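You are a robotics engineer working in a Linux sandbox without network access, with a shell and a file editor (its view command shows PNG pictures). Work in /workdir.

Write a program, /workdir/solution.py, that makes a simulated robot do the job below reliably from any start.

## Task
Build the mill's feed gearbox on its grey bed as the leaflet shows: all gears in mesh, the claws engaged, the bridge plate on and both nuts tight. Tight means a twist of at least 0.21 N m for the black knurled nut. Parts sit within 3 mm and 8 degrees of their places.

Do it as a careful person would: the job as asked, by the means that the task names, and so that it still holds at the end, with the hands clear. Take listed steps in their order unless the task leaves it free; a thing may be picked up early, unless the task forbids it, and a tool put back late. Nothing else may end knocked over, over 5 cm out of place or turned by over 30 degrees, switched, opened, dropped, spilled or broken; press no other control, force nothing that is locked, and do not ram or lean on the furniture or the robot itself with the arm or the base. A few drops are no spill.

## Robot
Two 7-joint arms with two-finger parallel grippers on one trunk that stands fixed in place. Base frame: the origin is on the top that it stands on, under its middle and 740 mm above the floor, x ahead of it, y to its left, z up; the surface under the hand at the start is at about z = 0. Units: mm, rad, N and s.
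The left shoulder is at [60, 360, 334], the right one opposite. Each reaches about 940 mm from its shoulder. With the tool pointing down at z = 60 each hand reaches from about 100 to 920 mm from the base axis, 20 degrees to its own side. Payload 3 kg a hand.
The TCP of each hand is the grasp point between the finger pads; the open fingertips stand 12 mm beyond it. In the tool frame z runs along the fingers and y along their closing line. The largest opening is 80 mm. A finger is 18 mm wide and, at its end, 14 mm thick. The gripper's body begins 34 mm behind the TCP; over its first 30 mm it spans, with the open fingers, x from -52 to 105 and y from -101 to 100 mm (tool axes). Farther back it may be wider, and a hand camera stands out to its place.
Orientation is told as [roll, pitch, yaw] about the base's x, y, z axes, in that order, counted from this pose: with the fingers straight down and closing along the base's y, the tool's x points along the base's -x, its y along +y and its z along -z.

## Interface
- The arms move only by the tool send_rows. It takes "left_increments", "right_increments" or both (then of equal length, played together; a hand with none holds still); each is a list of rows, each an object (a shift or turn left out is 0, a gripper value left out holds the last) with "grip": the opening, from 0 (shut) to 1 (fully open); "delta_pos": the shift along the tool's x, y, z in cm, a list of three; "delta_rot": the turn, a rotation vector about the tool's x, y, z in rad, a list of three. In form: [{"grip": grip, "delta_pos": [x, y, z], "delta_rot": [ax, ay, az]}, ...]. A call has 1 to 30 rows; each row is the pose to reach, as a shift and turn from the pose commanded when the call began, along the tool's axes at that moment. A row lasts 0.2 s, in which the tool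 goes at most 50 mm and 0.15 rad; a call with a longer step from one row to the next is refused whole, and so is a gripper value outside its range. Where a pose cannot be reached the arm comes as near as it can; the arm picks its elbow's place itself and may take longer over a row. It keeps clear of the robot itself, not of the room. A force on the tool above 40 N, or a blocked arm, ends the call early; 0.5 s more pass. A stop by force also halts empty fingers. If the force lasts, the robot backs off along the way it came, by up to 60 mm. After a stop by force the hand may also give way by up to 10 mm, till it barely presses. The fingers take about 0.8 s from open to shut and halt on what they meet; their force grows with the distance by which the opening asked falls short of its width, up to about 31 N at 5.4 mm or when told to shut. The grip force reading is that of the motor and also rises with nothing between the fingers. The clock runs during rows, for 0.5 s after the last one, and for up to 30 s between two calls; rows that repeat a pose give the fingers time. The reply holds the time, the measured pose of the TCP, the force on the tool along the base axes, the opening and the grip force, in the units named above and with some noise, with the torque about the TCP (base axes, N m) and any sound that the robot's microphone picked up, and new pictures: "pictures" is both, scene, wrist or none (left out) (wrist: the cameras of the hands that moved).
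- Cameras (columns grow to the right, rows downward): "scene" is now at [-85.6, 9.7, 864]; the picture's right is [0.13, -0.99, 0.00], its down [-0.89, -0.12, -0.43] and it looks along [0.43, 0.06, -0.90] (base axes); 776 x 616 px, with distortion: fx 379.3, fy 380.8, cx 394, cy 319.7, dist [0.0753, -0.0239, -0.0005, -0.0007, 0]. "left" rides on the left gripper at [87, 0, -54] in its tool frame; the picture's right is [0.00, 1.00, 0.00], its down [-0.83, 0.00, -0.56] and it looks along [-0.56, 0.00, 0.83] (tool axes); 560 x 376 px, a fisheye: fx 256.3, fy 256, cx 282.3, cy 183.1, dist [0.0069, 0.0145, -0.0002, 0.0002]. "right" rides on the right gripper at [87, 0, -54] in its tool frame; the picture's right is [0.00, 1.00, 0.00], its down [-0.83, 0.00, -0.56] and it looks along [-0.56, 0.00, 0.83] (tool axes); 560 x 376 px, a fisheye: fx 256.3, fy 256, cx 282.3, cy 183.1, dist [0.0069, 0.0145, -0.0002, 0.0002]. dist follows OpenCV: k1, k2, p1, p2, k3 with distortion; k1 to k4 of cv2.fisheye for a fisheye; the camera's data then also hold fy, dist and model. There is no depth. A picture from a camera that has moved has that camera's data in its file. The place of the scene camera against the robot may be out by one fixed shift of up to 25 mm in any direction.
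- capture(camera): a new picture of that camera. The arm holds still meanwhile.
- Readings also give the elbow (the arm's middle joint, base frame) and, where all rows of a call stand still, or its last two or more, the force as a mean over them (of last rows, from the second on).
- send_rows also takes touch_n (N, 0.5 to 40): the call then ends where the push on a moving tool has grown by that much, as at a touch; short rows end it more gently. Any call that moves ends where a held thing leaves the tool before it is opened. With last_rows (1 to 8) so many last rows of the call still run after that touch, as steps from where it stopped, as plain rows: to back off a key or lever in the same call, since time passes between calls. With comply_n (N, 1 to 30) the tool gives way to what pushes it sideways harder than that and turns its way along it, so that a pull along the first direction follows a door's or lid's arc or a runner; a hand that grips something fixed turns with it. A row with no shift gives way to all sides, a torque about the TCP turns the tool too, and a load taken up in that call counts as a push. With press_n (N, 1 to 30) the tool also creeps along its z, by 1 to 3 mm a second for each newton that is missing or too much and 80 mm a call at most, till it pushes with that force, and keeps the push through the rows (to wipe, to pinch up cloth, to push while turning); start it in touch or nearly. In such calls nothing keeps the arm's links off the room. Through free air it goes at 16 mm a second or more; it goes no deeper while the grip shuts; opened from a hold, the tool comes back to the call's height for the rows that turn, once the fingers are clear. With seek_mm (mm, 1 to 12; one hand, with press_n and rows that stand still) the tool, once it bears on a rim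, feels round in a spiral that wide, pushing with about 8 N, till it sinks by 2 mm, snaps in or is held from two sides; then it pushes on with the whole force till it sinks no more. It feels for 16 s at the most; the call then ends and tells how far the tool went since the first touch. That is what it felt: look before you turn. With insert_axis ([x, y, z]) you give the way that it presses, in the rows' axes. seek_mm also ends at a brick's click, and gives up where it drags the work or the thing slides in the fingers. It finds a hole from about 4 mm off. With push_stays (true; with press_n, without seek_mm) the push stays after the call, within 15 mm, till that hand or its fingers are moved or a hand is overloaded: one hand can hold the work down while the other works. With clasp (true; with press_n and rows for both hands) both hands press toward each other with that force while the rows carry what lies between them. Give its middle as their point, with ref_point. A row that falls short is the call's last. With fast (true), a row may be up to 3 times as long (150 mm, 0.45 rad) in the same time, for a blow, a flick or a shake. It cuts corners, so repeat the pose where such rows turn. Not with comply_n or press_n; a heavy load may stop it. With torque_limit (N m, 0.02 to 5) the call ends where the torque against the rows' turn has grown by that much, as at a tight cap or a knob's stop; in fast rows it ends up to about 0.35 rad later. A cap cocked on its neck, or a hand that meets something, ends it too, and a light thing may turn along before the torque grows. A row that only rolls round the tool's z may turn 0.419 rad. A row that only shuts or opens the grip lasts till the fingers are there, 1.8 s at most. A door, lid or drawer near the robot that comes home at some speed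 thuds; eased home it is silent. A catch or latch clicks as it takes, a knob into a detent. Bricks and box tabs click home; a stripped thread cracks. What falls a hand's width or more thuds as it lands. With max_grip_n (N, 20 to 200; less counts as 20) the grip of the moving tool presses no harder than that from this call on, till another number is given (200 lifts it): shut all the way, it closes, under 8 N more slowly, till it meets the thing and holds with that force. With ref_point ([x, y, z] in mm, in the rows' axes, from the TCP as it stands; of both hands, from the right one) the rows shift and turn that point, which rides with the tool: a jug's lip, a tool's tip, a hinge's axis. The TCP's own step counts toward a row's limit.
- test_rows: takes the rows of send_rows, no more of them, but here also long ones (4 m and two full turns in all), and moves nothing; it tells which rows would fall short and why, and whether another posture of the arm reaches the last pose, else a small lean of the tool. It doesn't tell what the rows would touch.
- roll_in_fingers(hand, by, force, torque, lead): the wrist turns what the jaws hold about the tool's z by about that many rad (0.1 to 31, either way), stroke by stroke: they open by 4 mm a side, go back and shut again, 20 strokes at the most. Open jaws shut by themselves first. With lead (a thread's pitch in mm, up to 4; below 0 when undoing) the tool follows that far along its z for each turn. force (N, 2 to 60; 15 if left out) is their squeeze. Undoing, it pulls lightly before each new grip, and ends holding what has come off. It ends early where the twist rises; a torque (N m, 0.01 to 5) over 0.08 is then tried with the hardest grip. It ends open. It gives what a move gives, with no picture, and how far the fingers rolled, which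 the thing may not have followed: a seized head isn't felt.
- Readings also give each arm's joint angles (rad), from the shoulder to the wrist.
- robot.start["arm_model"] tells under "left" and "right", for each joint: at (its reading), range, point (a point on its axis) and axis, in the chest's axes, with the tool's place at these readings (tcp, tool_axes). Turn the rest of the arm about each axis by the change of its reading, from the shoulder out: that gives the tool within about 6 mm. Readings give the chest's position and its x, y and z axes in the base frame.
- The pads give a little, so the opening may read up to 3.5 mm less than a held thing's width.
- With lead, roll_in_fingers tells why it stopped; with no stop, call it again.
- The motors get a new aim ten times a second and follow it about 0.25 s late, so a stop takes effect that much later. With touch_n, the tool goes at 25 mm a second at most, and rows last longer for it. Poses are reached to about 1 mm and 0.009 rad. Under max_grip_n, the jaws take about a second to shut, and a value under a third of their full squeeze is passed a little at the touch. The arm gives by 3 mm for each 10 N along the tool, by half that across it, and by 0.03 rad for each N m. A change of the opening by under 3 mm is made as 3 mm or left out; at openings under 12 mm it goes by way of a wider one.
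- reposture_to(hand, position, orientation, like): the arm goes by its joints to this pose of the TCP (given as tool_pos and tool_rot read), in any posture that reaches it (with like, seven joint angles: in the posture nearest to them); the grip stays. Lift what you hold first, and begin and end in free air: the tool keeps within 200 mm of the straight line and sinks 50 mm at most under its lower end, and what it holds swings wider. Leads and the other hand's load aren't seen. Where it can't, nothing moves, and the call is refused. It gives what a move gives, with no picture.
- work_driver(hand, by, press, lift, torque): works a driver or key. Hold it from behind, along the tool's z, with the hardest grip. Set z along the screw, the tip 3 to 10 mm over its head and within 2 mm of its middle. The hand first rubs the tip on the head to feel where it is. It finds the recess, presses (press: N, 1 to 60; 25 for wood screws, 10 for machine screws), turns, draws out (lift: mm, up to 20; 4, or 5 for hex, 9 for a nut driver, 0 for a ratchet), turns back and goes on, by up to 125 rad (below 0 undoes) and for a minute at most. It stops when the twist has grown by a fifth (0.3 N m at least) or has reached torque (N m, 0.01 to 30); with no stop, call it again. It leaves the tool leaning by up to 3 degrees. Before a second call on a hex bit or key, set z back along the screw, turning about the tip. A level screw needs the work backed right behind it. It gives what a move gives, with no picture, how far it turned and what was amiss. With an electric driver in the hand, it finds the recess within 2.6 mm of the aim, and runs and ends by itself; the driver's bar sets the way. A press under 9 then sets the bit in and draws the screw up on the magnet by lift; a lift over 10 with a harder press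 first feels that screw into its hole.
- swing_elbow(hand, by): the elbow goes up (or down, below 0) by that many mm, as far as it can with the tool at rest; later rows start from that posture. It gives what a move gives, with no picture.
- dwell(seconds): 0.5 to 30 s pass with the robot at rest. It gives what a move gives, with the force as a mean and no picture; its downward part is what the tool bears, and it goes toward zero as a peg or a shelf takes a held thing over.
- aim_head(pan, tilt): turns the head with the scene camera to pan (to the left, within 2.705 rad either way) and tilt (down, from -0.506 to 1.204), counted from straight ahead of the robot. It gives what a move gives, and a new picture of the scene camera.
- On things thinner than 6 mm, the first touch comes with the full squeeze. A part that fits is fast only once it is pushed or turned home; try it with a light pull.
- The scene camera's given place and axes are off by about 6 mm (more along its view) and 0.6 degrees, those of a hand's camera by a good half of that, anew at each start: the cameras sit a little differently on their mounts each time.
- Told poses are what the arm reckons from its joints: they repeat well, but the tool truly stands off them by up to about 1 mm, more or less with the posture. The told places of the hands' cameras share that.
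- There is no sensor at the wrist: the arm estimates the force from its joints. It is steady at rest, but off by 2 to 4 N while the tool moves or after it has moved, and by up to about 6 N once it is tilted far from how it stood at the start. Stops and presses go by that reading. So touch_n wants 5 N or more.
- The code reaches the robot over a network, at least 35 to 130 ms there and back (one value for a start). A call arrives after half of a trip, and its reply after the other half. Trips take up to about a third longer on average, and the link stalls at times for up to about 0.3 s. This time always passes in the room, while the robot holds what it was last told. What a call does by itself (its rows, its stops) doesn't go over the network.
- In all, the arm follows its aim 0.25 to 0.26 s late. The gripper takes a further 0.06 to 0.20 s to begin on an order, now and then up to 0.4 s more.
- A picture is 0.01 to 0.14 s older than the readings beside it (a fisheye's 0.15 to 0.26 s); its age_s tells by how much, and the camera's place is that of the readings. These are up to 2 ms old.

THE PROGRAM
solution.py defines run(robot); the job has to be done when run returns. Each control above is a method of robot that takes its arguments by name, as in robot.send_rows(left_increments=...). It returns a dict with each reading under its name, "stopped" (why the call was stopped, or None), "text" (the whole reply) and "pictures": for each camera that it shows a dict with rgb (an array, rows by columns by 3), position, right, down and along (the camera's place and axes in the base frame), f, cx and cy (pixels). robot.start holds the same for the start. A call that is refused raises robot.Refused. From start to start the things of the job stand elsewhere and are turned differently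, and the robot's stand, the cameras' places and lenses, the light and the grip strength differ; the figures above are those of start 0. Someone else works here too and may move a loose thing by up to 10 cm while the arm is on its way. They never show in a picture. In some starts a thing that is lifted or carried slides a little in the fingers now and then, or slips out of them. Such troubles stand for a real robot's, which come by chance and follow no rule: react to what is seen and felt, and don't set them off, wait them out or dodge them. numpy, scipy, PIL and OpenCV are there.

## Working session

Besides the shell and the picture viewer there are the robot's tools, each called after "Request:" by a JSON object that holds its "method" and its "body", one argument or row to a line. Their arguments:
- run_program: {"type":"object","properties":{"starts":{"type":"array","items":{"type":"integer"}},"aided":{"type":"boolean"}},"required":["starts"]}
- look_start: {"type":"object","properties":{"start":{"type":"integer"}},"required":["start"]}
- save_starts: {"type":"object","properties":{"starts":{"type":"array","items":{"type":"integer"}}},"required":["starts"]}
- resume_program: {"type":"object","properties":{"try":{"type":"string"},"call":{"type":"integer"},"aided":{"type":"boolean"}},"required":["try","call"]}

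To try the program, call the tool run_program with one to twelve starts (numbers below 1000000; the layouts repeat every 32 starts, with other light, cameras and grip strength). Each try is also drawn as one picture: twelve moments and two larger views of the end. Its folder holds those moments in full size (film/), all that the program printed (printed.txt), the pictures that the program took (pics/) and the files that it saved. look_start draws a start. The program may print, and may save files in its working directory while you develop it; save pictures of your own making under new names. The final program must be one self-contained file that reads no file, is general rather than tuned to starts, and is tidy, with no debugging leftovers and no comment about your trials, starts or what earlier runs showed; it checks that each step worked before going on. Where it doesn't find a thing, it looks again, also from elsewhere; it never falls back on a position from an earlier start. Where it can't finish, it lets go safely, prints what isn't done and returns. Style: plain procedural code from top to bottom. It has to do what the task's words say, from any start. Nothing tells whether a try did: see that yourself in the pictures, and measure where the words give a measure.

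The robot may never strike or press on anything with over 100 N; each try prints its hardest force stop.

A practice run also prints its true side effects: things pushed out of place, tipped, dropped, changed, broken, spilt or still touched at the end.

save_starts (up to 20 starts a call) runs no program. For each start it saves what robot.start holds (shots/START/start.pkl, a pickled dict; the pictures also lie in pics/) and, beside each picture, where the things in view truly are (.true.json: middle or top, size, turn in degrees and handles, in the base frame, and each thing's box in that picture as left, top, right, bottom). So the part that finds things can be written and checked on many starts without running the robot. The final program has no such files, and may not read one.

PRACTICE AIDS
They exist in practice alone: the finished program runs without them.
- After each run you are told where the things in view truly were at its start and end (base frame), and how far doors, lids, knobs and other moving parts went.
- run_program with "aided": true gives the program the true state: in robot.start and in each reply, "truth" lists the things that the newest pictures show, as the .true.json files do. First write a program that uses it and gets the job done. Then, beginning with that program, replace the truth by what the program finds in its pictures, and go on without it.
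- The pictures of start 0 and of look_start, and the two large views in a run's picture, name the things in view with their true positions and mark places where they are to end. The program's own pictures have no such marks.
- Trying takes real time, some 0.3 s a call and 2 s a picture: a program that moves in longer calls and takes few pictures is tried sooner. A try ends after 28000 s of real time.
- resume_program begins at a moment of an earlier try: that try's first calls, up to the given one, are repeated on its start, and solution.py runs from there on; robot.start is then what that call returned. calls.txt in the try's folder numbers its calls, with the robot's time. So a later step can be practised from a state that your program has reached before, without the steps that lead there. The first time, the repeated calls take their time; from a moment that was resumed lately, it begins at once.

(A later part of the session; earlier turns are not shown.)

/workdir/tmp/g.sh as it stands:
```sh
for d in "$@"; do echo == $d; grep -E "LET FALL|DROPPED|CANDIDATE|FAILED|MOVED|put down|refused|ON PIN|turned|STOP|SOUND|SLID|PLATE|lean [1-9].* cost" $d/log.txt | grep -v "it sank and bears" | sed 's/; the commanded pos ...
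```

```bash
cd /workdir && cat src/g_steps.py
```

```text
# ---------------------------------------------------------------- picking up

def make_grip(width, tilt, foot, later, spin=0., askew=0.):
    """A grip tells the part's width, the hand's tilt, where the part's foot is in the tool's axes, the hand's tilt and
    the part's lean when it is put down again, how far the part's yaw is ahead of the hand's once the fingers are shut,
    and by how much the fingers turn the part as they shut."""
    return dict(width=width, tilt=tilt, foot=foot, later=later, spin=spin, askew=askew)


def least_height(tilt):
    """The height of the TCP at which the finger tips, the plug or the camera come close to what the part rests on."""
    sin, cos = np.sin(tilt), np.cos(tilt)
    return max(1.5 + 9 * abs(sin) + 12 * cos, 5 + 52 * sin - 44 * cos, 5 - 106 * sin - 42 * cos)


def standing_grips(thing, tilt):
    """Tilted fingers reach as far down as straight ones. The plate can be taken anywhere near its middle."""
    sin, cos = np.sin(tilt), np.cos(tilt)
    holds = [(offset, spin) for offset in np.arange(-60., 61., 20.) for spin in (0., np.pi)] if thing['kind'] == 'plate' else [(0., 0.)]
    return [make_grip(width, tilt, tool_axes(0., tilt).T @ (offset - max(12 * sin - 9 * cos, 0), 0.,
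                                                            -max(height + 9 * sin + 12 * cos - 12, least_height(tilt))), (tilt, 0.), spin)
            for width, height, steepest in THINGS[thing['kind']]['grips'] if tilt <= steepest for offset, spin in holds]


def lying_grips(thing, tilt):
    """A lying part is taken by its sides or its ends, if need be askew. With its camera dipped toward the part's top
    the hand can stand the part up; else it can only lay it elsewhere."""
    shape, lean, length = THINGS[thing['kind']], thing['lean'], height_of(thing['kind'])
    girth, height, _ = max(shape['grips'])
    sides = [(girth, length, along, way) for along in {min(height, length - 4), max(min(height, length - 4) - 25, length / 2)}
             for way in (0., np.pi)]
    ends = [(length, girth, length / 2, way) for way in (-np.pi / 2, np.pi / 2)]
    holds = [(width, along, spin, askew, tilt, (tilt, lean)) for width, across, along, spin in sides + ends
             for askew in (0., .3, -.3, .6, -.6) if abs(askew) < .6 * np.arctan2(across, width)]
    if tilt == 0:
        holds += [(girth, min(height, length - 4), np.pi, 0., dip, (lean + dip, 0.)) for dip in DIPS]
    grips = []
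    for width, along, spin, askew, hand_tilt, later in holds:
        reach = axes_of(thing)[:, 2] * along
        lift = max(least_height(hand_tilt) - shape['lying'][0] - reach[2], max(shell(thing['kind']))[0] - 28, 0)
        if lift < 11 + 2 * abs(hand_tilt):
            yaw = thing['yaw'] - spin + askew
            back = abs(np.sin(spin)) * (12 * np.sin(hand_tilt) + 9 * np.cos(hand_tilt) - 8)
            foot = tool_axes(yaw, hand_tilt).T @ -(reach + lift * UP + back * heading(yaw))
            grips.append(make_grip(width, hand_tilt, foot, later, spin, askew))
    return grips


def upturned_grips(thing, tilt):
    """A steeply tilted hand can tip a part that is upside down onto its side; else it can only put it elsewhere."""
    radius, bottom, top = max(shell(thing['kind']))
    height = height_of(thing['kind'])
    foot = (-max(12 * np.sin(tilt) - 9 * np.cos(tilt), 0), 0., height - max(height - (bottom + top) / 2 + 3, least_height(tilt)))
    later = (tilt - TIPPING_ANGLE, np.pi / 2) if tilt > .8 else (tilt, np.pi)
    return [make_grip(2 * radius - .5, tilt, tool_axes(0., tilt).T @ foot, later)]


def grips_for(thing, tilt):
    """All grips in that tilt, with the fingers' opening and a name.
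    Where the hand cannot choose its yaw, the fingers may come down barely opened."""
    grips = (lying_grips if is_lying(thing) else upturned_grips if thing['lean'] else standing_grips)(thing, tilt)
    rooms = (FINGER_ROOM, NARROW_ROOM) if has_direction(thing) else (FINGER_ROOM,)
    return [dict(grip, opening=grip['width'] / np.cos(grip['askew']) + 18 * np.tan(abs(grip['askew'])) + room, narrow=room < FINGER_ROOM,
                 name=(grip['tilt'], grip['spin'], grip['askew'], grip['width'] + room, round(grip['foot'][0])))
            for grip in grips for room in rooms]


def has_direction(thing):
    return thing['kind'] == 'plate' or is_lying(thing)


def ways_to_part(hand, points, thing, grip):
    yaws = [thing['yaw'] - grip['spin'] + grip['askew']] if has_direction(thing) else ALL_YAWS
    return ways_to(hand, points, thing['place'], grip['foot'], grip['opening'], grip['tilt'], yaws)


def ways_to_seat(hand, points, step, grip):
    (kind, along, seat), (tilt, lean) = step, grip['later']
    if lean or (tilt > .4 and kind == 'nut'):
        return []
    yaws = [S['bed'][hand][2] - grip['spin']] if kind == 'plate' else ALL_YAWS
    return ways_to(hand, points, on_bed(hand, along, seat), grip['foot'], grip['width'] + RELEASE_ROOM, tilt, yaws)


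def best_plan(step, built=False):
    """The easiest way to get a part for this step, as (cost, part, hand, grip, whether it can go straight to its seat)."""
    choices = [(hand, thing, obstacles(hand, thing, built)) for hand in S['hands']
               for thing in S['things'] if thing['kind'] == step[0] and thing['loose']]
    plans = []
    for tilt in TILTS:
        for hand, thing, points in choices:
            for grip in grips_for(thing, tilt):
                at_part = [] if ('part', hand, grip['name']) in thing['failed'] else ways_to_part(hand, points, thing, grip)
                if at_part:
                    at_seat = [] if ('seat', hand, grip['name']) in thing['failed'] else ways_to_seat(hand, points, step, grip)
                    cost = at_part[0][0] + .08 * abs(grip['foot'][0]) + 6 * grip['narrow'] + 10 * abs(grip['askew'])
                    cost += min(at_seat[0][0], DETOUR_COST) / 2 if at_seat else DETOUR_COST * (1 + grip['later'][1])
                    plans.append((cost + sum(5 + 10 * (name[1] == grip['spin']) for _, _, name in thing['failed']), thing, hand, grip, bool(at_seat)))
        if plans and min(plan[0] for plan in plans) < .75 * DETOUR_COST + 8 * tilt:
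            break
    return min(plans, key=lambda plan: plan[0], default=None)


def close_on(hand, grasp, top, grip):
    """Lowers the open fingers round a part, a little to one side where they touch something, and shuts them."""
    for shift in (0., .9, -.9, 1.8, -1.8):
        goal = grasp + shift * S['aim'][hand][1][:, 1]
        move(hand, at_height(goal, max(top + 17, BED_TOP + 16, grasp[2] + 4)))
        arrived = move(hand, goal, step=3., touch_n=8) or pose(hand)[0][2] < grasp[2] + 2
        if not arrived: log('   TOUCHED', shift, pose(hand)[0] - grasp, bool(S['reading']['stopped']))  #DBG
        if arrived:
            set_opening(hand, 0.)
            log('   grip', hand, 'width', opening(hand), pose(hand)[0] - grasp)  #DBG
            return grip['width'] - 5 < opening(hand) < grip['width'] + 2.5
        if not S['reading']['stopped']:
            break
        move(hand, at_height(pose(hand)[0], pose(hand)[0][2] + 4))
    return False


def pick(thing, hand, grip):
    """Goes to a part, measures it and takes it. Tells whether the hand holds it."""
    planned = dict(thing)
    if not come_over(hand, ways_to_part(hand, obstacles(hand, thing), thing, grip)):
        thing['failed'].add(('part', hand, grip['name']))
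        return False
    set_opening(hand, grip['opening'])
    D['tag'] = 'high_' + thing['kind'][:5]; D['info'] = dict(thing)  #DBG
    follow_moves(look(hand))
    if apart(thing['place'], planned['place']) > 12:
        return False
    top = cloud(thing)[:, 2].max()
    move(hand, at_height(S['aim'][hand][0], min(top + (100 if thing['kind'] == 'plate' else 45), APPROACH_HEIGHT)))
    D['tag'] = 'low_' + thing['kind'][:5]; D['info'] = dict(thing)  #DBG
    if not measure(look(hand), thing):
        find_again(thing)
        return False
    if abs(wrap(thing['yaw'] - planned['yaw'])) > .3:
        return False
    axes = turn(UP, thing['yaw'] - planned['yaw']) @ S['aim'][hand][1]
    grasp = thing['place'] - axes @ grip['foot']
    move(hand, at_height(grasp, S['aim'][hand][0][2]), axes)
    if close_on(hand, grasp, top, grip):
        pos, axes = pose(hand)
        foot = axes.T @ (thing['place'] - pos)
        foot[1] = 0. if grip['askew'] else grip['foot'][1]
        S['held'] = dict(grip, thing=thing, hand=hand, width=opening(hand), foot=foot, points=(cloud(thing)[::7] - pos) @ axes)
    else:
        log('   PICK FAILED', pose(hand)[0] - grasp, S['reading']['stopped'], opening(hand))  #DBG
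        thing['failed'].add(('part', hand, grip['name']))
        empty = opening(hand) < 3
        set_opening(hand, grip['opening'])
        if empty:
            find_again(thing)
    rise(hand)
    return bool(S['held'])


# ---------------------------------------------------------------- putting down

def held_foot(hand):
    pos, axes = pose(hand)
    return pos + axes @ S['held']['foot']


def carry(hand, foot, axes=None, **options):
    """Moves the held part's foot to a point."""
    axes = S['aim'][hand][1] if axes is None else axes
    return move(hand, foot - axes @ S['held']['foot'], axes, **options)


def lower(hand, goal, z, step=2.):
    """Lowers the held part over the goal till its foot is at z or it touches. Returns the foot's height."""
    for height in np.r_[np.arange(held_foot(hand)[2] - 29 * step, z, -29 * step), z]:
        if not carry(hand, at_height(goal, height), step=step, touch_n=8):
            break
    log('   down', held_foot(hand) - at_height(goal, 0), (S['reading']['stopped'] or '')[:18], S['reading'][hand + '_wrist_force'])  #DBG
    return held_foot(hand)[2]


def let_go(hand):
    width, S['held'] = S['held']['width'], None
    set_opening(hand, width + RELEASE_ROOM)
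    rise(hand)


def free_places(hand, thing, points, yaws):
    """Where a part can lie on the open mat, as (place, yaw), the roomiest and handiest first."""
    places = floor_grid((400, S['bed'][hand][1]), 160, 420, 20.).reshape(-1, 3)
    reach = {arm: np.linalg.norm(places - at_height(shoulder(arm), 0), axis=1) for arm in S['hands']}
    awkward = sum(np.maximum(np.abs(distance - 510) - 170, 0) * (1. if arm == hand else .2) for arm, distance in reach.items())
    tree, found = KDTree(points[:, :2]), []
    for yaw in yaws:
        edge = cloud(dict(thing, place=np.zeros(3), yaw=yaw))[::11]
        room = tree.query((places[:, None] + edge)[..., :2], distance_upper_bound=70.)[0].min(1)
        cost = np.maximum(70 - room, 0) + awkward + .03 * np.linalg.norm(places - S['aim'][hand][0], axis=1)
        found += [(cost[index], places[index], yaw) for index in np.flatnonzero(room > 12)]
    return [(place, yaw) for _, place, yaw in sorted(found, key=lambda entry: entry[0])]


def can_be_stood_up(hand, points, thing):
    return any(ways_to_part(hand, points, thing, grip) for grip in grips_for(thing, 0.) if not grip['later'][1])


def put_down(hand):
    """Puts the held part on a free place of the mat; one that is to lie, so that it can be stood up from there."""
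    held = S['held']
    thing, (tilt, lean) = held['thing'], held['later']
    resting = dict(thing, lean=lean)
    rest = posed(thing, np.zeros(3), 0., lean)['place'][2] if lean else 0.
    z = max(least_height(tilt) - 2 + (tool_axes(0., tilt) @ held['foot'])[2], rest)
    yaws = ALL_YAWS[::2] if thing['kind'] == 'plate' else np.pi + np.arange(-1.3, 1.4, .65) if is_lying(resting) else [0.]
    points, tries = obstacles(hand, thing, built=True), 0
    for place, yaw in free_places(hand, resting, points, yaws)[:400]:
        ways = ways_to(hand, points, at_height(place, z), held['foot'], held['width'] + FINGER_ROOM + 10, tilt,
                       [yaw - held['spin']] if has_direction(resting) else ALL_YAWS)
        if not ways or ways[0][0] > DETOUR_COST:
            continue
        if is_lying(resting) and not can_be_stood_up(hand, points, dict(resting, place=at_height(place, rest), yaw=yaw)):
            continue
        if come_over(hand, ways):
            carry(hand, at_height(place, z + 20))
            lower(hand, place, z - (3 if z == rest else 0), 1.)
            thing.update(place=at_height(held_foot(hand), rest), yaw=yaw, lean=lean, failed=set())
            log('   put down', thing['kind'], thing['place'], 'yaw %.2f lean %.2f cost %.1f' % (yaw, lean, ways[0][0]), 'z', z)  #DBG
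            return let_go(hand)
        tries += 1
        if tries == 4:
            break
    raise Stuck('no free place to put the %s down' % thing['kind'])


# ---------------------------------------------------------------- setting in

def entry_height(step):
    kind, along, _ = step
    return BED_TOP if kind == 'axle' else STUD_TOP if kind == 'plate' or along in STUD_PLACES else AXLE_TOP


def feel_for_hole(hand):
    """Feels round in a spiral till the held part sinks. Returns where its foot then is."""
    down = S['aim'][hand][1].T @ -UP
    move(hand, rest=4, press_n=9, seek_mm=4, insert_axis=down.tolist())
    log('   SEEK', held_foot(hand), S['reading']['t'], S['reading']['stopped'])  #DBG
    return held_foot(hand)


def can_turn(hand, points, foot, axes):
    """Whether the hand has room and a posture with the held part's foot there and these axes."""
    pos = foot - axes @ S['held']['foot']
    return bool(posture(hand, pos, axes)) and gaps(points, pos, axes, S['held']['width'] + RELEASE_ROOM).min() > 0


def slide_on(hand, step):
    """Lowers the held part home, feeling for its hole where it meets a rim and turning it where teeth or claws meet
    end on. Returns how far above its seat the part seems to have stopped."""
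    kind, along, seat = step
    goal, axes, points = on_bed(hand, along, seat), S['aim'][hand][1], obstacles(hand, S['held']['thing'])
    end_on, angles = TURNS.get(kind, (0., ()))
    turns = [turn(UP, angle) @ axes for angle in angles if can_turn(hand, points, goal, turn(UP, angle) @ axes)]
    carry(hand, at_height(goal, entry_height(step) + 12))
    z, felt_at = lower(hand, goal, seat - 1.5), []
    while z > seat + 2:
        vain = sum(abs(height - z) < 2 for height in felt_at)
        may_feel = vain < (1 if z < seat + MOST_SLIDE else 2) and len(felt_at) < 5
        if turns and (abs(z - seat - end_on) < 1.3 or vain or not may_feel):
            carry(hand, at_height(goal, z + 3))
            carry(hand, at_height(goal, z + 3), turns.pop(0))
        elif may_feel:
            felt_at.append(z)
            goal = feel_for_hole(hand)
            carry(hand, goal + UP)
        else:
            break
        z = lower(hand, goal, seat - 1.5)
    return z - seat


def free_turn(hand, step, way):
    """How far the hand can turn that way about the upright with a nut."""
    pos, axes = S['aim'][hand]
    points, angles = obstacles(hand, S['held']['thing']), []
    for angle in way * np.arange(.25, 1.51, .25):
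        if not can_turn(hand, points, on_bed(hand, *step[1:]), turn(UP, angle) @ axes):
            break
        angles.append(angle)
    while angles and not can_reach(hand, *[(pos, turn(UP, angle) @ axes) for angle in angles]):
        angles.pop()
    return angles[-1] if angles else 0.


def stroke(hand, axes, torque):
    """Turns the nut till the hand has these axes or the twist has grown by that much. Returns the angle turned."""
    pos, before = S['aim'][hand]
    angle = wrap(yaw_of(before) - yaw_of(axes))
    move(hand, pos - angle * THREAD_PITCH / (2 * np.pi) * UP, axes, torque_limit=torque)
    log('   stroke %.2f of %.2f' % (wrap(yaw_of(before) - yaw_of(pose(hand)[1])), angle), pose(hand)[0], (S['reading']['stopped'] or '')[:40], S['reading'][hand + '_wrist_force'], S['reading'][hand + '_torque'], S['reading'][hand + '_grasp_force'])  #DBG
    return wrap(yaw_of(before) - yaw_of(pose(hand)[1]))


def start_nut(hand, step, first, last):
    """Sets the held nut on its stud, turns it once and pulls lightly to feel whether the thread has caught."""
    goal = on_bed(hand, step[1], STUD_TOP + 10)
    for _ in range(4):
        carry(hand, goal)
        carry(hand, goal, first)
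        if lower(hand, goal, STUD_TOP - 4, 1.) > STUD_TOP + 1:
            goal = at_height(feel_for_hole(hand), goal[2])
        stroke(hand, last, NUT_TORQUE)
        pos = pose(hand)[0]
        caught = not move(hand, pos + 6 * UP, step=.7, touch_n=10)
        log('   pull', caught, pose(hand)[0] - pos, S['reading'][hand + '_wrist_force'])  #DBG
        if caught:
            move(hand, pos)
            return True
    return False


def screw_on(hand, step):
    """Runs the held nut down, stroke by stroke, and tightens it. Tells whether it is tight."""
    _, along, seat = step
    held = S['held']
    carry(hand, on_bed(hand, along, STUD_TOP + 10))
    first, last = (turn(UP, free_turn(hand, step, way)) @ S['aim'][hand][1] for way in (1, -1))
    if wrap(yaw_of(first) - yaw_of(last)) < .7 or not start_nut(hand, step, first, last):
        return False
    turned, stops = wrap(yaw_of(first) - yaw_of(last)), 0
    place = held_foot(hand)
    while stops < 2 and turned < 60:
        set_opening(hand, held['width'] + RELEASE_ROOM)
        place[2] = max(STUD_TOP - 1 - turned * THREAD_PITCH / (2 * np.pi), seat)
        move(hand, place - first @ held['foot'], first)
        set_opening(hand, 0.)
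        angle = stroke(hand, last, NUT_TORQUE)
        turned += angle
        stops = stops + 1 if S['reading']['stopped'] and (stops == 0 or angle < .9) else int(bool(S['reading']['stopped']))
    log('   turned %.1f' % turned, stops)  #DBG
    if stops < 2 or turned < 25:
        let_go(hand)
        raise Stuck('the nut does not get tight')
    return True


def height_on_pin(hand, thing, step):
    """Looks at a step's pin from close by. Returns the height of the part's foot on it, or None if it is not there."""
    kind, along, seat = step
    middle, reach = (seat + entry_height(step)) / 2, (entry_height(step) - seat) / 2 + 2
    over = on_bed(hand, along, max(seat + height_of(kind) + 35, STUD_TOP + 30))
    if not come_over(hand, ways_to(hand, obstacles(hand, thing), over, np.zeros(3), 80., .2, ALL_YAWS)):
        return None
    move(hand, over, width=80., rest=2)
    D['tag'] = 'pin_' + kind[:5]; D['info'] = dict(thing)  #DBG
    view = look(hand)
    trial = dict(thing, place=on_bed(hand, along, middle), yaw=0., lean=0.)
    trial['place'], score = fit_edges([view], trial, [UP], reach)
    inner, outer, top = THINGS[kind]['face']
    face = sample(likeness(view, THINGS[kind]['colour']), project(view, trial['place'] + top * UP + (inner + outer) / 2 * RING))
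    log('   ON PIN', kind, trial['place'], '%.2f %.2f' % (score, face.mean()), tr(over, kind))  #DBG
    return trial['place'][2] if score > .45 and face.mean() > .1 else None


def settle(hand, thing, step):
    """Looks whether a part that may be on its pin is home. If it sits too high or is gone, it is to be taken again."""
    kind, along, seat = step
    z = height_on_pin(hand, thing, step)
    if z is None:
        find_again(thing)
    else:
        thing.update(place=on_bed(hand, along, z), lean=0., loose=z > seat + 2.5, failed=set())


def set_in(hand, step):
    """Takes the held part to its place, brings it home and lets go. Where it can't, the part is still held."""
    held, (kind, along, seat) = S['held'], step
    thing = held['thing']
    if not come_over(hand, ways_to_seat(hand, obstacles(hand, thing), step, held)):
        return
    if D['aided']: D['tag'] = 'held_' + step[0][:5]; D['info'] = dict(S['held']); look(hand); held_error(hand)  #DBG
    excess = (0. if screw_on(hand, step) else np.inf) if kind == 'nut' else slide_on(hand, step)
    if excess > MOST_SLIDE:
        return rise(hand)
    let_go(hand)
    thing.update(place=on_bed(hand, along, seat), yaw=S['bed'][hand][2], lean=0., loose=False)
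    if excess > 2 and kind not in ('axle', 'plate'):
        settle(hand, thing, step)


# ---------------------------------------------------------------- the job

def fetch(step, aside=False):
    """Makes one try at a step's part: it goes to its seat, or to a handier place. Tells whether the step is done."""
    plan = best_plan(step)
    if plan is None:
        return plan_afresh(step)
    cost, thing, hand, grip, direct = plan
    log(step, hand, grip['name'], thing['place'], 'lean %.2f' % thing['lean'], 'cost %.1f' % cost, direct, 't', S['reading']['t'])  #DBG
    fallen = thing['lean'] > 0
    try:
        if pick(thing, hand, grip) and direct and not aside:
            set_in(hand, step)
        if S['held']:
            put_down(hand)
            if fallen:
                find_again(thing)
    except Dropped:
        foot, S['held'] = held_foot(hand), None
        log('DROPPED', thing['kind'], foot, S['reading']['t'], S['reading']['stopped'])  #DBG
        thing.update(place=at_height(foot, 0.), lean=0., failed=set())
        set_opening(hand, grip['width'] + RELEASE_ROOM)
        rise(hand)
        if apart(foot, on_bed(hand, step[1])) < 25 and thing['kind'] != 'plate':
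            settle(hand, thing, step)
        else:
            find_again(thing)
    return not thing['loose']


def plan_afresh(step):
    """Forgets the grips that failed on this step's parts, to try them once more."""
    parts = [thing for thing in S['things'] if thing['kind'] == step[0] and thing['failed']]
    if not parts:
        raise Stuck('no way to take the ' + step[0])
    for thing in parts:
        thing['failed'] = set()
    return False


def make_room_for_plate():
    """Moves the plate away from the bed where the built gearbox would keep the hand from it."""
    step = next(step for step in STEPS if step[0] == 'plate')
    for _ in range(4):
        later = best_plan(step, built=True)
        log('plate later', later and later[0])  #DBG
        if later and later[0] < 1.5 * DETOUR_COST or best_plan(step) is None:
            return
        fetch(step, aside=True)


def clear_hands():
    hand = S['working']
    if S['held']:
        try:
            put_down(hand)
        except (Stuck, Dropped):
            if S['held']:
                lower(hand, held_foot(hand), 0.)
                let_go(hand)
    if hand:
        withdraw(hand)
        rise(hand, 280.)


def begin(robot):
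    S.clear()
    S.update(robot=robot, reading=robot.start, model=robot.start['arm_model'], chest=np.array(robot.start['chest position']),
             mount={hand: MOUNT for hand in HANDS}, mat={}, bed={}, views=[], things=[], working=None,
             hands=[], clutter=np.zeros((0, 3)), held=None)
    S['aim'] = {hand: pose(hand) for hand in HANDS}


def run(robot):
    begin(robot)
    D['aided'] = 'truth' in robot.start and D['held']  #DBG
    to_do = list(STEPS)
    try:
        survey()
        take_stock()
        map_clutter()
        save('survey')  #DBG
        make_room_for_plate()
        while to_do:
            if not any(fetch(to_do[0]) for _ in range(16)):
                raise Stuck('the %s could not be set in' % to_do[0][0])
            to_do.pop(0)
            save('step%d' % (len(STEPS) - len(to_do)))  #DBG
        print('The gearbox is built.')
    except Stuck as trouble:
        print('Stopped: %s. Not done: %s.' % (trouble, ', '.join(kind for kind, _, _ in to_do)))
    clear_hands()
```

```bash
cd /workdir && N=50 bash tmp/g.sh runs/039_start79 runs/039_start80; cat src/z_drop.py src/y_dbg.py
```

```text
== runs/039_start79
 STOP send_rows the held thing left the tool
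DROPPED axle [231.4 214.97 101.9 ] 161.6 the held thing left the tool
LET FALL axle from 53
 STOP send_rows the held thing left the tool
DROPPED axle [237.33 220.37 58.8 ] 198.3 the held thing left the tool
 CANDIDATE 0 axle [237.33 220.37 0. ] 0.12 [270.83 223.77 25. ] lean 1.57 yaw 1.53 truly [([154.0, 255.0, 5.0], 90)]
LET FALL axle from 84
DROPPED axle [242.57 262.03 89.7 ] 278.7 None
 PICK FAILED [ 0.13 0.11 -0.2 ] None 0.0
 CANDIDATE 0 axle [143.4 239.36 0. ] 1.05 [153.9 255.56 5. ] lean 1.57 yaw 1.09 truly [([154.0, 255.0, 5.0], 90)]
LET FALL axle from 60
DROPPED axle [245.98 292.04 65.5 ] 505.4 None
 STOP send_rows the arm was blocked (arm near the other arm)
 CANDIDATE 0 axle [245.98 292.04 0. ] 0.11 [250.88 324.94 25. ] lean 1.57 yaw 1.41 truly [([242.0, 305.0, 48.0], 26)]
 CANDIDATE 1 axle [195. 389.16 0. ] 0.00 [245.98 292.04 38. ] lean 0.00 yaw 0.00 truly [([242.0, 305.0, 48.0], 26)]
 CANDIDATE 1 axle [618. 224.16 0. ] 0.46 [592.2 241.36 38. ] lean 0.00 yaw 0.00 truly [([242.0, 305.0, 48.0], 26)]
 CANDIDATE 1 axle [267. 137.16 0. ] 0.06 [256.1 160.66 58. ] lean 0.00 yaw 0.00 truly [([242.0, 305.0, 48.0], 26)]
 CANDIDATE 2 axle [ 267. -135.84 0. ] 0.05 [ 239.1 -124.64 15. ] lean 1.57 yaw 2.88 truly []
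 CANDIDATE 2 axle [267. 137.16 0. ] 0.06 [266.3 168.46 25. ] lean 1.57 yaw 1.65 truly [([242.0, 305.0, 48.0], 26)]
 STOP send_rows the arm was blocked
 CANDIDATE 2 axle [276. 299.16 0. ] 0.35 [271.6 282.76 5. ] lean 1.57 yaw 1.43 truly [([242.0, 305.0, 48.0], 26)]
 CANDIDATE 3 axle [ 267. -135.84 0. ] 0.02 [ 237.5 -126.24 15. ] lean 1.57 yaw 2.88 truly []
 CANDIDATE 3 axle [267. 140.16 0. ] 0.06 [266.3 169.36 25. ] lean 1.57 yaw 1.65 truly [([242.0, 305.0, 48.0], 26)]
 CANDIDATE 3 axle [276. 299.16 0. ] 0.37 [271.7 282.56 5. ] lean 1.57 yaw 1.43 truly [([242.0, 305.0, 48.0], 26)]
== runs/039_start80
LET FALL axle from 65
DROPPED axle [250.08 271.5 70.8 ] 167.1 None
LET FALL axle from 85
DROPPED axle [246.46 299.44 90.3 ] 238.6 None
 CANDIDATE 0 axle [246.46 299.44 0. ] 0.79 [236.86 331.64 25. ] lean 1.57 yaw 1.79 truly [([235.0, 338.0, 25.0], 90)]
 PICK FAILED [ 0.07 0.03 -0.13] None 0.0
 PICK FAILED [ 6.35 1.73 65.77] None 23.8
 PICK FAILED [ 0.02 0.53 -0.08] None 0.0
 PICK FAILED [-0.43 -0.17 -0.13] None 0.0
 PICK FAILED [ 0.25 6.73 77.27] None 24.3
 PICK FAILED [-0.35 0.55 0.12] None 0.0
 PICK FAILED [ 0.27 -0.17 0.67] None 0.0
 PICK FAILED [ 0.77 0.33 31.57] None 23.7
 PICK FAILED [0.55 0.25 0.12] None 0.0
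 PICK FAILED [-0.13 0.13 -0.13] None 0.0
 PICK FAILED [ 1.08 7.67 75.77] None 23.7
 PICK FAILED [-0.25 0.15 0.22] None 0.0
 PICK FAILED [-0.53 0.13 -0.63] None 0.0
 PICK FAILED [-0.13 0.13 -0.03] None 0.0
 CANDIDATE 0 axle [240.83 336.87 0. ] 0.90 [233.93 335.27 25. ] lean 1.57 yaw 1.79 truly [([233.0, 335.0, 25.0], 90)]
('axle', -52.5, 5.0) left (0.55, 1.57, 0.0, 90.0, -1) [242.29 298.2 25. ] lean 1.57 cost 63.8 False t 948.8
 put down axle [483.71 77.29 5. ] yaw 4.44 lean 1.57 cost 5.6 z 5.0
 CANDIDATE 0 axle [473.54 40.67 0. ] 1.02 [475.74 42.07 5. ] lean 1.57 yaw 1.31 truly [([474.0, 42.0, 5.0], 90)]
_rise = rise
RNG = np.random.default_rng()
P_DROP = .45
def rise(hand, z=APPROACH_HEIGHT):
    held = S['held']
    if held and not held.get('judged'):
        held['judged'] = True
        thing = held['thing']
        if not thing.get('was_dropped') and RNG.random() < P_DROP:
            thing['was_dropped'] = True
            pos = S['aim'][hand][0]
            up = RNG.uniform(15, 110)
            log('LET FALL', thing['kind'], 'from %.0f' % up)
            move(hand, at_height(pos, pos[2] + up))
            if up > 25 and RNG.random() < .4:
                move(hand, S['aim'][hand][0] + 12 * heading(RNG.uniform(0, 7)))
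            S['held'] = None
            set_opening(hand, held['width'] + 4)
            S['held'] = held
            set_opening(hand, 0.)
    _rise(hand, z)
np.set_printoptions(precision=2, suppress=True, linewidth=200)
D = dict(n=0, tag='v', truth={}, log=None, held=False, aided=False)
def log(*a):
    if D['log'] is None: D['log'] = open('log.txt', 'w')
    print(*a, file=D['log'], flush=True)
def keep(hand, picture):
    r = S['reading']
    for t in r.get('truth') or []:
        D['truth'][(t['name'], *t['centre'][:2])] = t
    pickle.dump(dict(pic=picture, truth=r.get('truth'), pose=pose(hand), hand=hand, mount=S['mount'][hand], bed=S['bed'].get(hand), info=D.get('info'),
                     things=S['things'], mat=S['mat'].get(hand),
                     r={k: v for k, v in r.items() if k not in ('pictures', 'truth')}), open(f"v{D['n']:03d}_{D['tag']}.pkl", 'wb'))
    D['n'] += 1


NM={'flanged bush':'bush','short spacer':'spacer','blue pillar':'pillar','black knurled nut':'nut','bridge plate':'plate','steel axle':'axle','axle stand':'stand'}
def terr(thing, T=None):
    T = T or D['truth'].values()
    return min([apart(middle_of(thing), t['centre']) for t in T if NM.get(t['name'], t['name']) == thing['kind']] or [-1])
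def save(name):
    log('SAVE', name, 't', S['reading']['t'])
    pickle.dump({k: v for k, v in S.items() if k not in ('robot', 'views', 'reading')}, open(name + '.state', 'wb'))
def restore(robot, path):
    S.update(pickle.load(open('/workdir/runs/' + path + '.state', 'rb')), robot=robot, reading=robot.start, views=[])


def tr(goal, kind):
    return [(t['centre'],t['foot_top_z'],t['tilt'],t['yaw']) for t in S['reading'].get('truth') or [] if apart(t['centre'],goal)<12 and NM.get(t['name'],t['name'])==kind]
def held_error(hand):
    kind=S['held']['thing']['kind']; pos,axes=pose(hand)
    T=[t for t in S['reading'].get('truth') or [] if NM.get(t['name'],t['name'])==kind and np.linalg.norm(t['centre']-pos)<90]
    if T:
        e=turn(UP,yaw_of(axes)).T@(T[0]['centre']-held_foot(hand)-UP*height_of(kind)/2)
        log('   SLID' if np.abs(e).max()>1.8 or T[0]['tilt']>1.5 and kind!='steel gear' else '   held',kind,e,'tilt',T[0]['tilt'],'width %.1f'%(opening(hand)-S['held']['width']))


def lost_truth(thing):
    known = [o for o in others_than(thing) if o['kind'] == thing['kind']]
    return [(t['centre'], t['tilt']) for t in S['reading'].get('truth') or [] if NM.get(t['name'], t['name']) == thing['kind'] and all(apart(t['centre'], middle_of(o)) > 8 for o in known)]
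```

```bash
cd /workdir && cut -c1-210 runs/039_start80/log.txt | grep -v "try lean" | sed -n 1,75p
```

```text
bed 0.6872415542602539 [267.  54.   0.] 1.5707963267948966
mount left 22 [-2.93  1.65 -0.35] [ 4.32  4.26 -0.81] [267.6   56.98] 1.5705 px [0.1  0.29 0.89]
studs left [7.640543103218079, 3.294282224960625]
mount right 24 [-0.92  1.36  1.37] [ 0.13  4.74 -2.4 ] [267.7   57.52] 1.5698 px [0.14 0.29 0.66]
studs right [8.419697038829327, 3.2051572799682617]
stock stand [246.   298.98   0.  ] 0.65 err 1.4
stock plate [390.    10.98   0.  ] 0.88 err 1.0
stock cream gear [ 340.   -279.02    0.  ] 0.75 err 1.4
stock steel gear [ 176.   -231.02    0.  ] 0.62 err 1.0
stock brass gear [ 376.   -169.02    0.  ] 0.39 err 1.0
stock bush [178.    18.98   0.  ] 0.59 err 2.2
stock bush [122.   184.98   0.  ] 0.58 err 3.0
stock bush [388.   384.98   0.  ] 0.44 err 1.0
stock pillar [328.   -21.02   0.  ] 0.74 err 1.0
stock pillar [336.   382.98   0.  ] 0.41 err 1.0
stock spacer [466.   -63.02   0.  ] 0.64 err 2.2
stock black gear [ 100.   -133.02    0.  ] 0.54 err 1.0
stock nut [394.   294.98   0.  ] 0.67 err 2.0
stock nut [454.   228.98   0.  ] 0.65 err 2.3
SAVE survey t 135.4
plate later 12.972597696872086
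('axle', 52.5, 5.0) right (0.0, 0.0, 0.0, 24.0, 0) [245.17 258.99   6.  ] lean 0.00 cost 3.2 True t 135.4
   way not clear [ 596.9 -306.1  289.6] [337.12 259.11 194.84] [13.  6.  6.  8.  6. 12. 10. 16. 21. 17. 18. 21. 29. 36. 54. 85. 99. 99. 99. 99. 99. 99. 99. 99. 99.]
   fit axle [246.07 259.79   6.  ] moved [0.9 0.8 0. ] 0.00 score 0.72 truth 1.1
   grip right width 9.4 [ 0.23  0.01 -0.1 ]
LET FALL axle from 65
DROPPED axle [250.08 271.5   70.8 ] 167.1 None
   STANDING [(array([249.78, 271.5 ,  20.  ]), 0.5436978340148926), (array([248.58, 271.2 ,   6.  ]), 0.2875179648399353)] [([249.0, 271.0, 58.0], 0)]
('axle', 52.5, 5.0) right (0.0, 0.0, 0.0, 24.0, 0) [249.78 271.5   20.  ] lean 0.00 cost 4.6 True t 187.2
   fit axle [249.98 271.1   20.  ] moved [ 0.2 -0.4  0. ] 0.00 score 0.71 truth 1.0
   grip right width 9.4 [ 0.42 -0.6  -0.3 ]
   down [-0.26  0.    5.2 ] stopped in row 15  [1.1, -1.5, 2.0]
SAVE step1 t 218.0
('axle', 0.0, 5.0) right (0.0, 0.0, 0.0, 24.0, 0) [246.   298.98   6.  ] lean 0.00 cost 11.0 True t 218.0
   fit axle [246.2  299.58   6.  ] moved [0.2 0.6 0. ] 0.00 score 0.71 truth 1.3
   grip right width 9.4 [1.2  0.22 0.6 ]
LET FALL axle from 85
DROPPED axle [246.46 299.44  90.3 ] 238.6 None
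   test_rows right [246.46 299.44 105.  ] row 1 (row 1: the arm would meet the other arm; short by 9.0 mm and 0.017 rad; another posture of the arm reac
   test_rows right [246.46 299.44 105.  ] row 1 (row 1: the arm would meet the other arm; short by 7.0 mm and 0.017 rad; another posture of the arm reac
   test_rows right [246.46 299.44 105.  ] row 2 (row 2: the arm would meet the other arm; short by 50.0 mm and 0.0 rad; another posture of the arm reach
   test_rows right [246.46 299.44 105.  ] row 1 (row 1: the arm would meet the other arm; short by 9.0 mm and 0.017 rad; another posture of the arm reac
   test_rows right [246.46 299.44 105.  ] row 1 (row 1: the arm would meet the other arm; short by 7.0 mm and 0.017 rad; another posture of the arm reac
   test_rows right [246.46 299.44 105.  ] row 2 (row 2: the arm would meet the other arm; short by 50.0 mm and 0.0 rad; another posture of the arm reach
   STANDING [(array([237.46, 297.24,  20.  ]), 0.33470281958580017), (array([243.36, 307.54,   6.  ]), 0.32603999972343445)] [([235.0, 338.0, 25.0], 90)]
   CANDIDATE 0 axle [246.46 299.44   0.  ] 0.79 [236.86 331.64  25.  ] lean 1.57 yaw 1.79 truly [([235.0, 338.0, 25.0], 90)]
   test_rows right [223.25 217.36 260.  ] row 1 (row 1: the arm would meet the other arm; short by 53.0 mm and 0.087 rad; no clear posture reaches the l
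   test_rows right [ 15.37 238.34 260.  ] row 1 (row 1: the arm would meet the other arm; short by 274.0 mm and 0.436 rad; no clear posture reaches the 
   STANDING [(array([236.3 , 335.52,  20.  ]), 0.504689633846283), (array([235.7 , 336.02,   6.  ]), 0.5534029603004456)] [([235.0, 338.0, 25.0], 90)]
('axle', 0.0, 5.0) right (0.0, 0.0, 0.0, 24.0, 0) [246.83 338.97   6.  ] lean 0.00 cost 17.6 True t 299.1
   test_rows right [246.83 338.97  69.  ] row 1, 2 (row 1: the arm would meet the other arm; short by 12.0 mm and 0.017 rad; no clear posture reaches th
   test_rows right [246.83 338.97  69.  ] row 1, 2 (row 1: the arm would meet the other arm; short by 12.0 mm and 0.017 rad; no clear posture reaches th
('axle', 0.0, 5.0) left (0.55, 0.0, 0.0, 24.0, -34) [235.7  336.02   6.  ] lean 0.00 cost 13.3 True t 307.6
   way not clear [353.5 339.3 195.3] [ 145.   -852.75  379.64] [ 99.  99.  99.  41.  17.  -7. -17. -26. -23. -19. -22. -27. -30. -16.   9.  47.  99.  99.  99.  99.  99.  99.  99.  99.  99.]
   way not clear [146.2 852.8 380.1] [369.02 335.93 194.83] [99. 99. 99. 99. 99. 99. 99. 99. 99. 99. 17.  9.  3. -3.  5. 11.  5.  9. 37. 53. 99. 99. 99. 99. 99.]
   way not clear [131.5 773.9 279.8] [369.02 335.93 194.83] [ 48.  37.  26.  18.   4.  -5.  -7.  -3.  -7. -10. -10.  -5.  -7. -10. -13. -10.   7.  18.  35.  57.  99.  99.  99.  99.  99.]
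   way not clear [131.6 773.8 279.8] [369.02 335.93 194.83] [ 48.  37.  26.  18.   4.  -5.  -7.  -3.  -7. -10. -10.  -5.  -7. -10. -13. -10.   7.  18.  35.  57.  99.  99.  99.  99.  99.]
   way not clear [131.6 773.8 279.8] [478.76 327.46 279.81] [48. 38. 31. 25. 14.  9.  9.  9.  9.  9.  9.  9.  9.  9.  9. 11. 28. 36. 58. 99. 99. 99. 99. 99. 99.]
   way not clear [131.6 773.8 279.8] [369.02 335.93 194.83] [ 48.  37.  26.  18.   4.  -5.  -7.  -3.  -7. -10. -10.  -5.  -7. -10. -13. -10.   7.  18.  35.  57.  99.  99.  99.  99.  99.]
   way not clear [131.6 773.8 279.8] [478.62 327.46 279.82] [ 48.  40.  33.  24.  14.   5.  -2.  -8. -10.  -7. -10. -12.  -9. -11.  -9.  -9.  -5.   5.  19.  54.  99.  65.  57.  57.  53.]
   way not clear [131.6 773.8 279.8] [369.02 335.93 194.83] [ 48.  37.  26.  18.   4.  -5.  -7.  -3.  -7. -10. -10.  -5.  -7. -10. -13. -10.   7.  18.  35.  57.  99.  99.  99.  99.  99.]
   way not clear [131.6 773.8 279.8] [368.99 335.96 194.84] [ 48.  36.  24.  16.   4.  -6.  -5.  -3.  -6.  -9.  -8.  -6.  -6.  -9. -12.  -9.   7.  17.  51.  99.  99.  99.  99.  99.  99.]
   way not clear [131.6 773.8 279.8] [368.99 335.96 194.84] [ 48.  36.  24.  16.   4.  -6.  -5.  -3.  -6.  -9.  -8.  -6.  -6.  -9. -12.  -9.   7.  17.  51.  99.  99.  99.  99.  99.  99.]
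   way not clear [131.6 773.8 279.8] [368.99 335.96 194.84] [ 48.  36.  24.  16.   4.  -6.  -5.  -3.  -6.  -9.  -8.  -6.  -6.  -9. -12.  -9.   7.  17.  51.  99.  99.  99.  99.  99.  99.]
   way not clear [131.6 773.8 279.8] [478.76 327.46 279.81] [48. 38. 31. 25. 14.  9.  9.  9.  9.  9.  9.  9.  9.  9.  9. 11. 28. 36. 58. 99. 99. 99. 99. 99. 99.]
   way not clear [131.6 773.8 279.8] [368.99 335.96 194.84] [ 48.  36.  24.  16.   4.  -6.  -5.  -3.  -6.  -9.  -8.  -6.  -6.  -9. -12.  -9.   7.  17.  51.  99.  99.  99.  99.  99.  99.]
   way not clear [131.6 773.8 279.8] [478.74 327.54 280.44] [48. 39. 31. 26. 16.  6.  3.  2.  0. -0. -1.  2.  2.  2.  1. 14. 19. 28. 28. 99. 99. 99. 99. 99. 99.]
   way not clear [131.6 773.8 279.8] [368.99 335.96 194.84] [ 48.  36.  24.  16.   4.  -6.  -5.  -3.  -6.  -9.  -8.  -6.  -6.  -9. -12.  -9.   7.  17.  51.  99.  99.  99.  99.  99.  99.]
   way not clear [131.6 773.8 279.8] [369.05 335.92 194.83] [ 48.  37.  27.  20.   7.  -4.  -5.  -6.  -5.  -8.  -9.  -7.  -5. -10. -13.  -3.   7.  18.  35.  49.  65.  99.  99.  99.  99.]
   way not clear [131.6 773.8 279.8] [369.05 335.92 194.83] [ 48.  37.  27.  20.   7.  -4.  -5.  -6.  -5.  -8.  -9.  -7.  -5. -10. -13.  -3.   7.  18.  35.  49.  65.  99.  99.  99.  99.]
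   way not clear [131.6 773.8 279.8] [369.05 335.92 194.83] [ 48.  37.  27.  20.   7.  -4.  -5.  -6.  -5.  -8.  -9.  -7.  -5. -10. -13.  -3.   7.  18.  35.  49.  65.  99.  99.  99.  99.]
   way not clear [131.6 773.8 279.8] [478.76 327.46 279.81] [48. 38. 31. 25. 14.  9.  9.  9.  9.  9.  9.  9.  9.  9.  9. 11. 28. 36. 58. 99. 99. 99. 99. 99. 99.]
   way not clear [131.6 773.8 279.8] [369.05 335.92 194.83] [ 48.  37.  27.  20.   7.  -4.  -5.  -6.  -5.  -8.  -9.  -7.  -5. -10. -13.  -3.   7.  18.  35.  49.  65.  99.  99.  99.  99.]
   way not clear [131.6 773.8 279.8] [478.73 327.37 279.85] [48. 41. 37. 99. 99. 99. 21. 16. 13. 10.  7.  7.  7.  7.  9. 19. 26. 28. 51. 60. 99. 99. 99. 60. 63.]
   way not clear [131.6 773.8 279.8] [369.05 335.92 194.83] [ 48.  37.  27.  20.   7.  -4.  -5.  -6.  -5.  -8.  -9.  -7.  -5. -10. -13.  -3.   7.  18.  35.  49.  65.  99.  99.  99.  99.]
```

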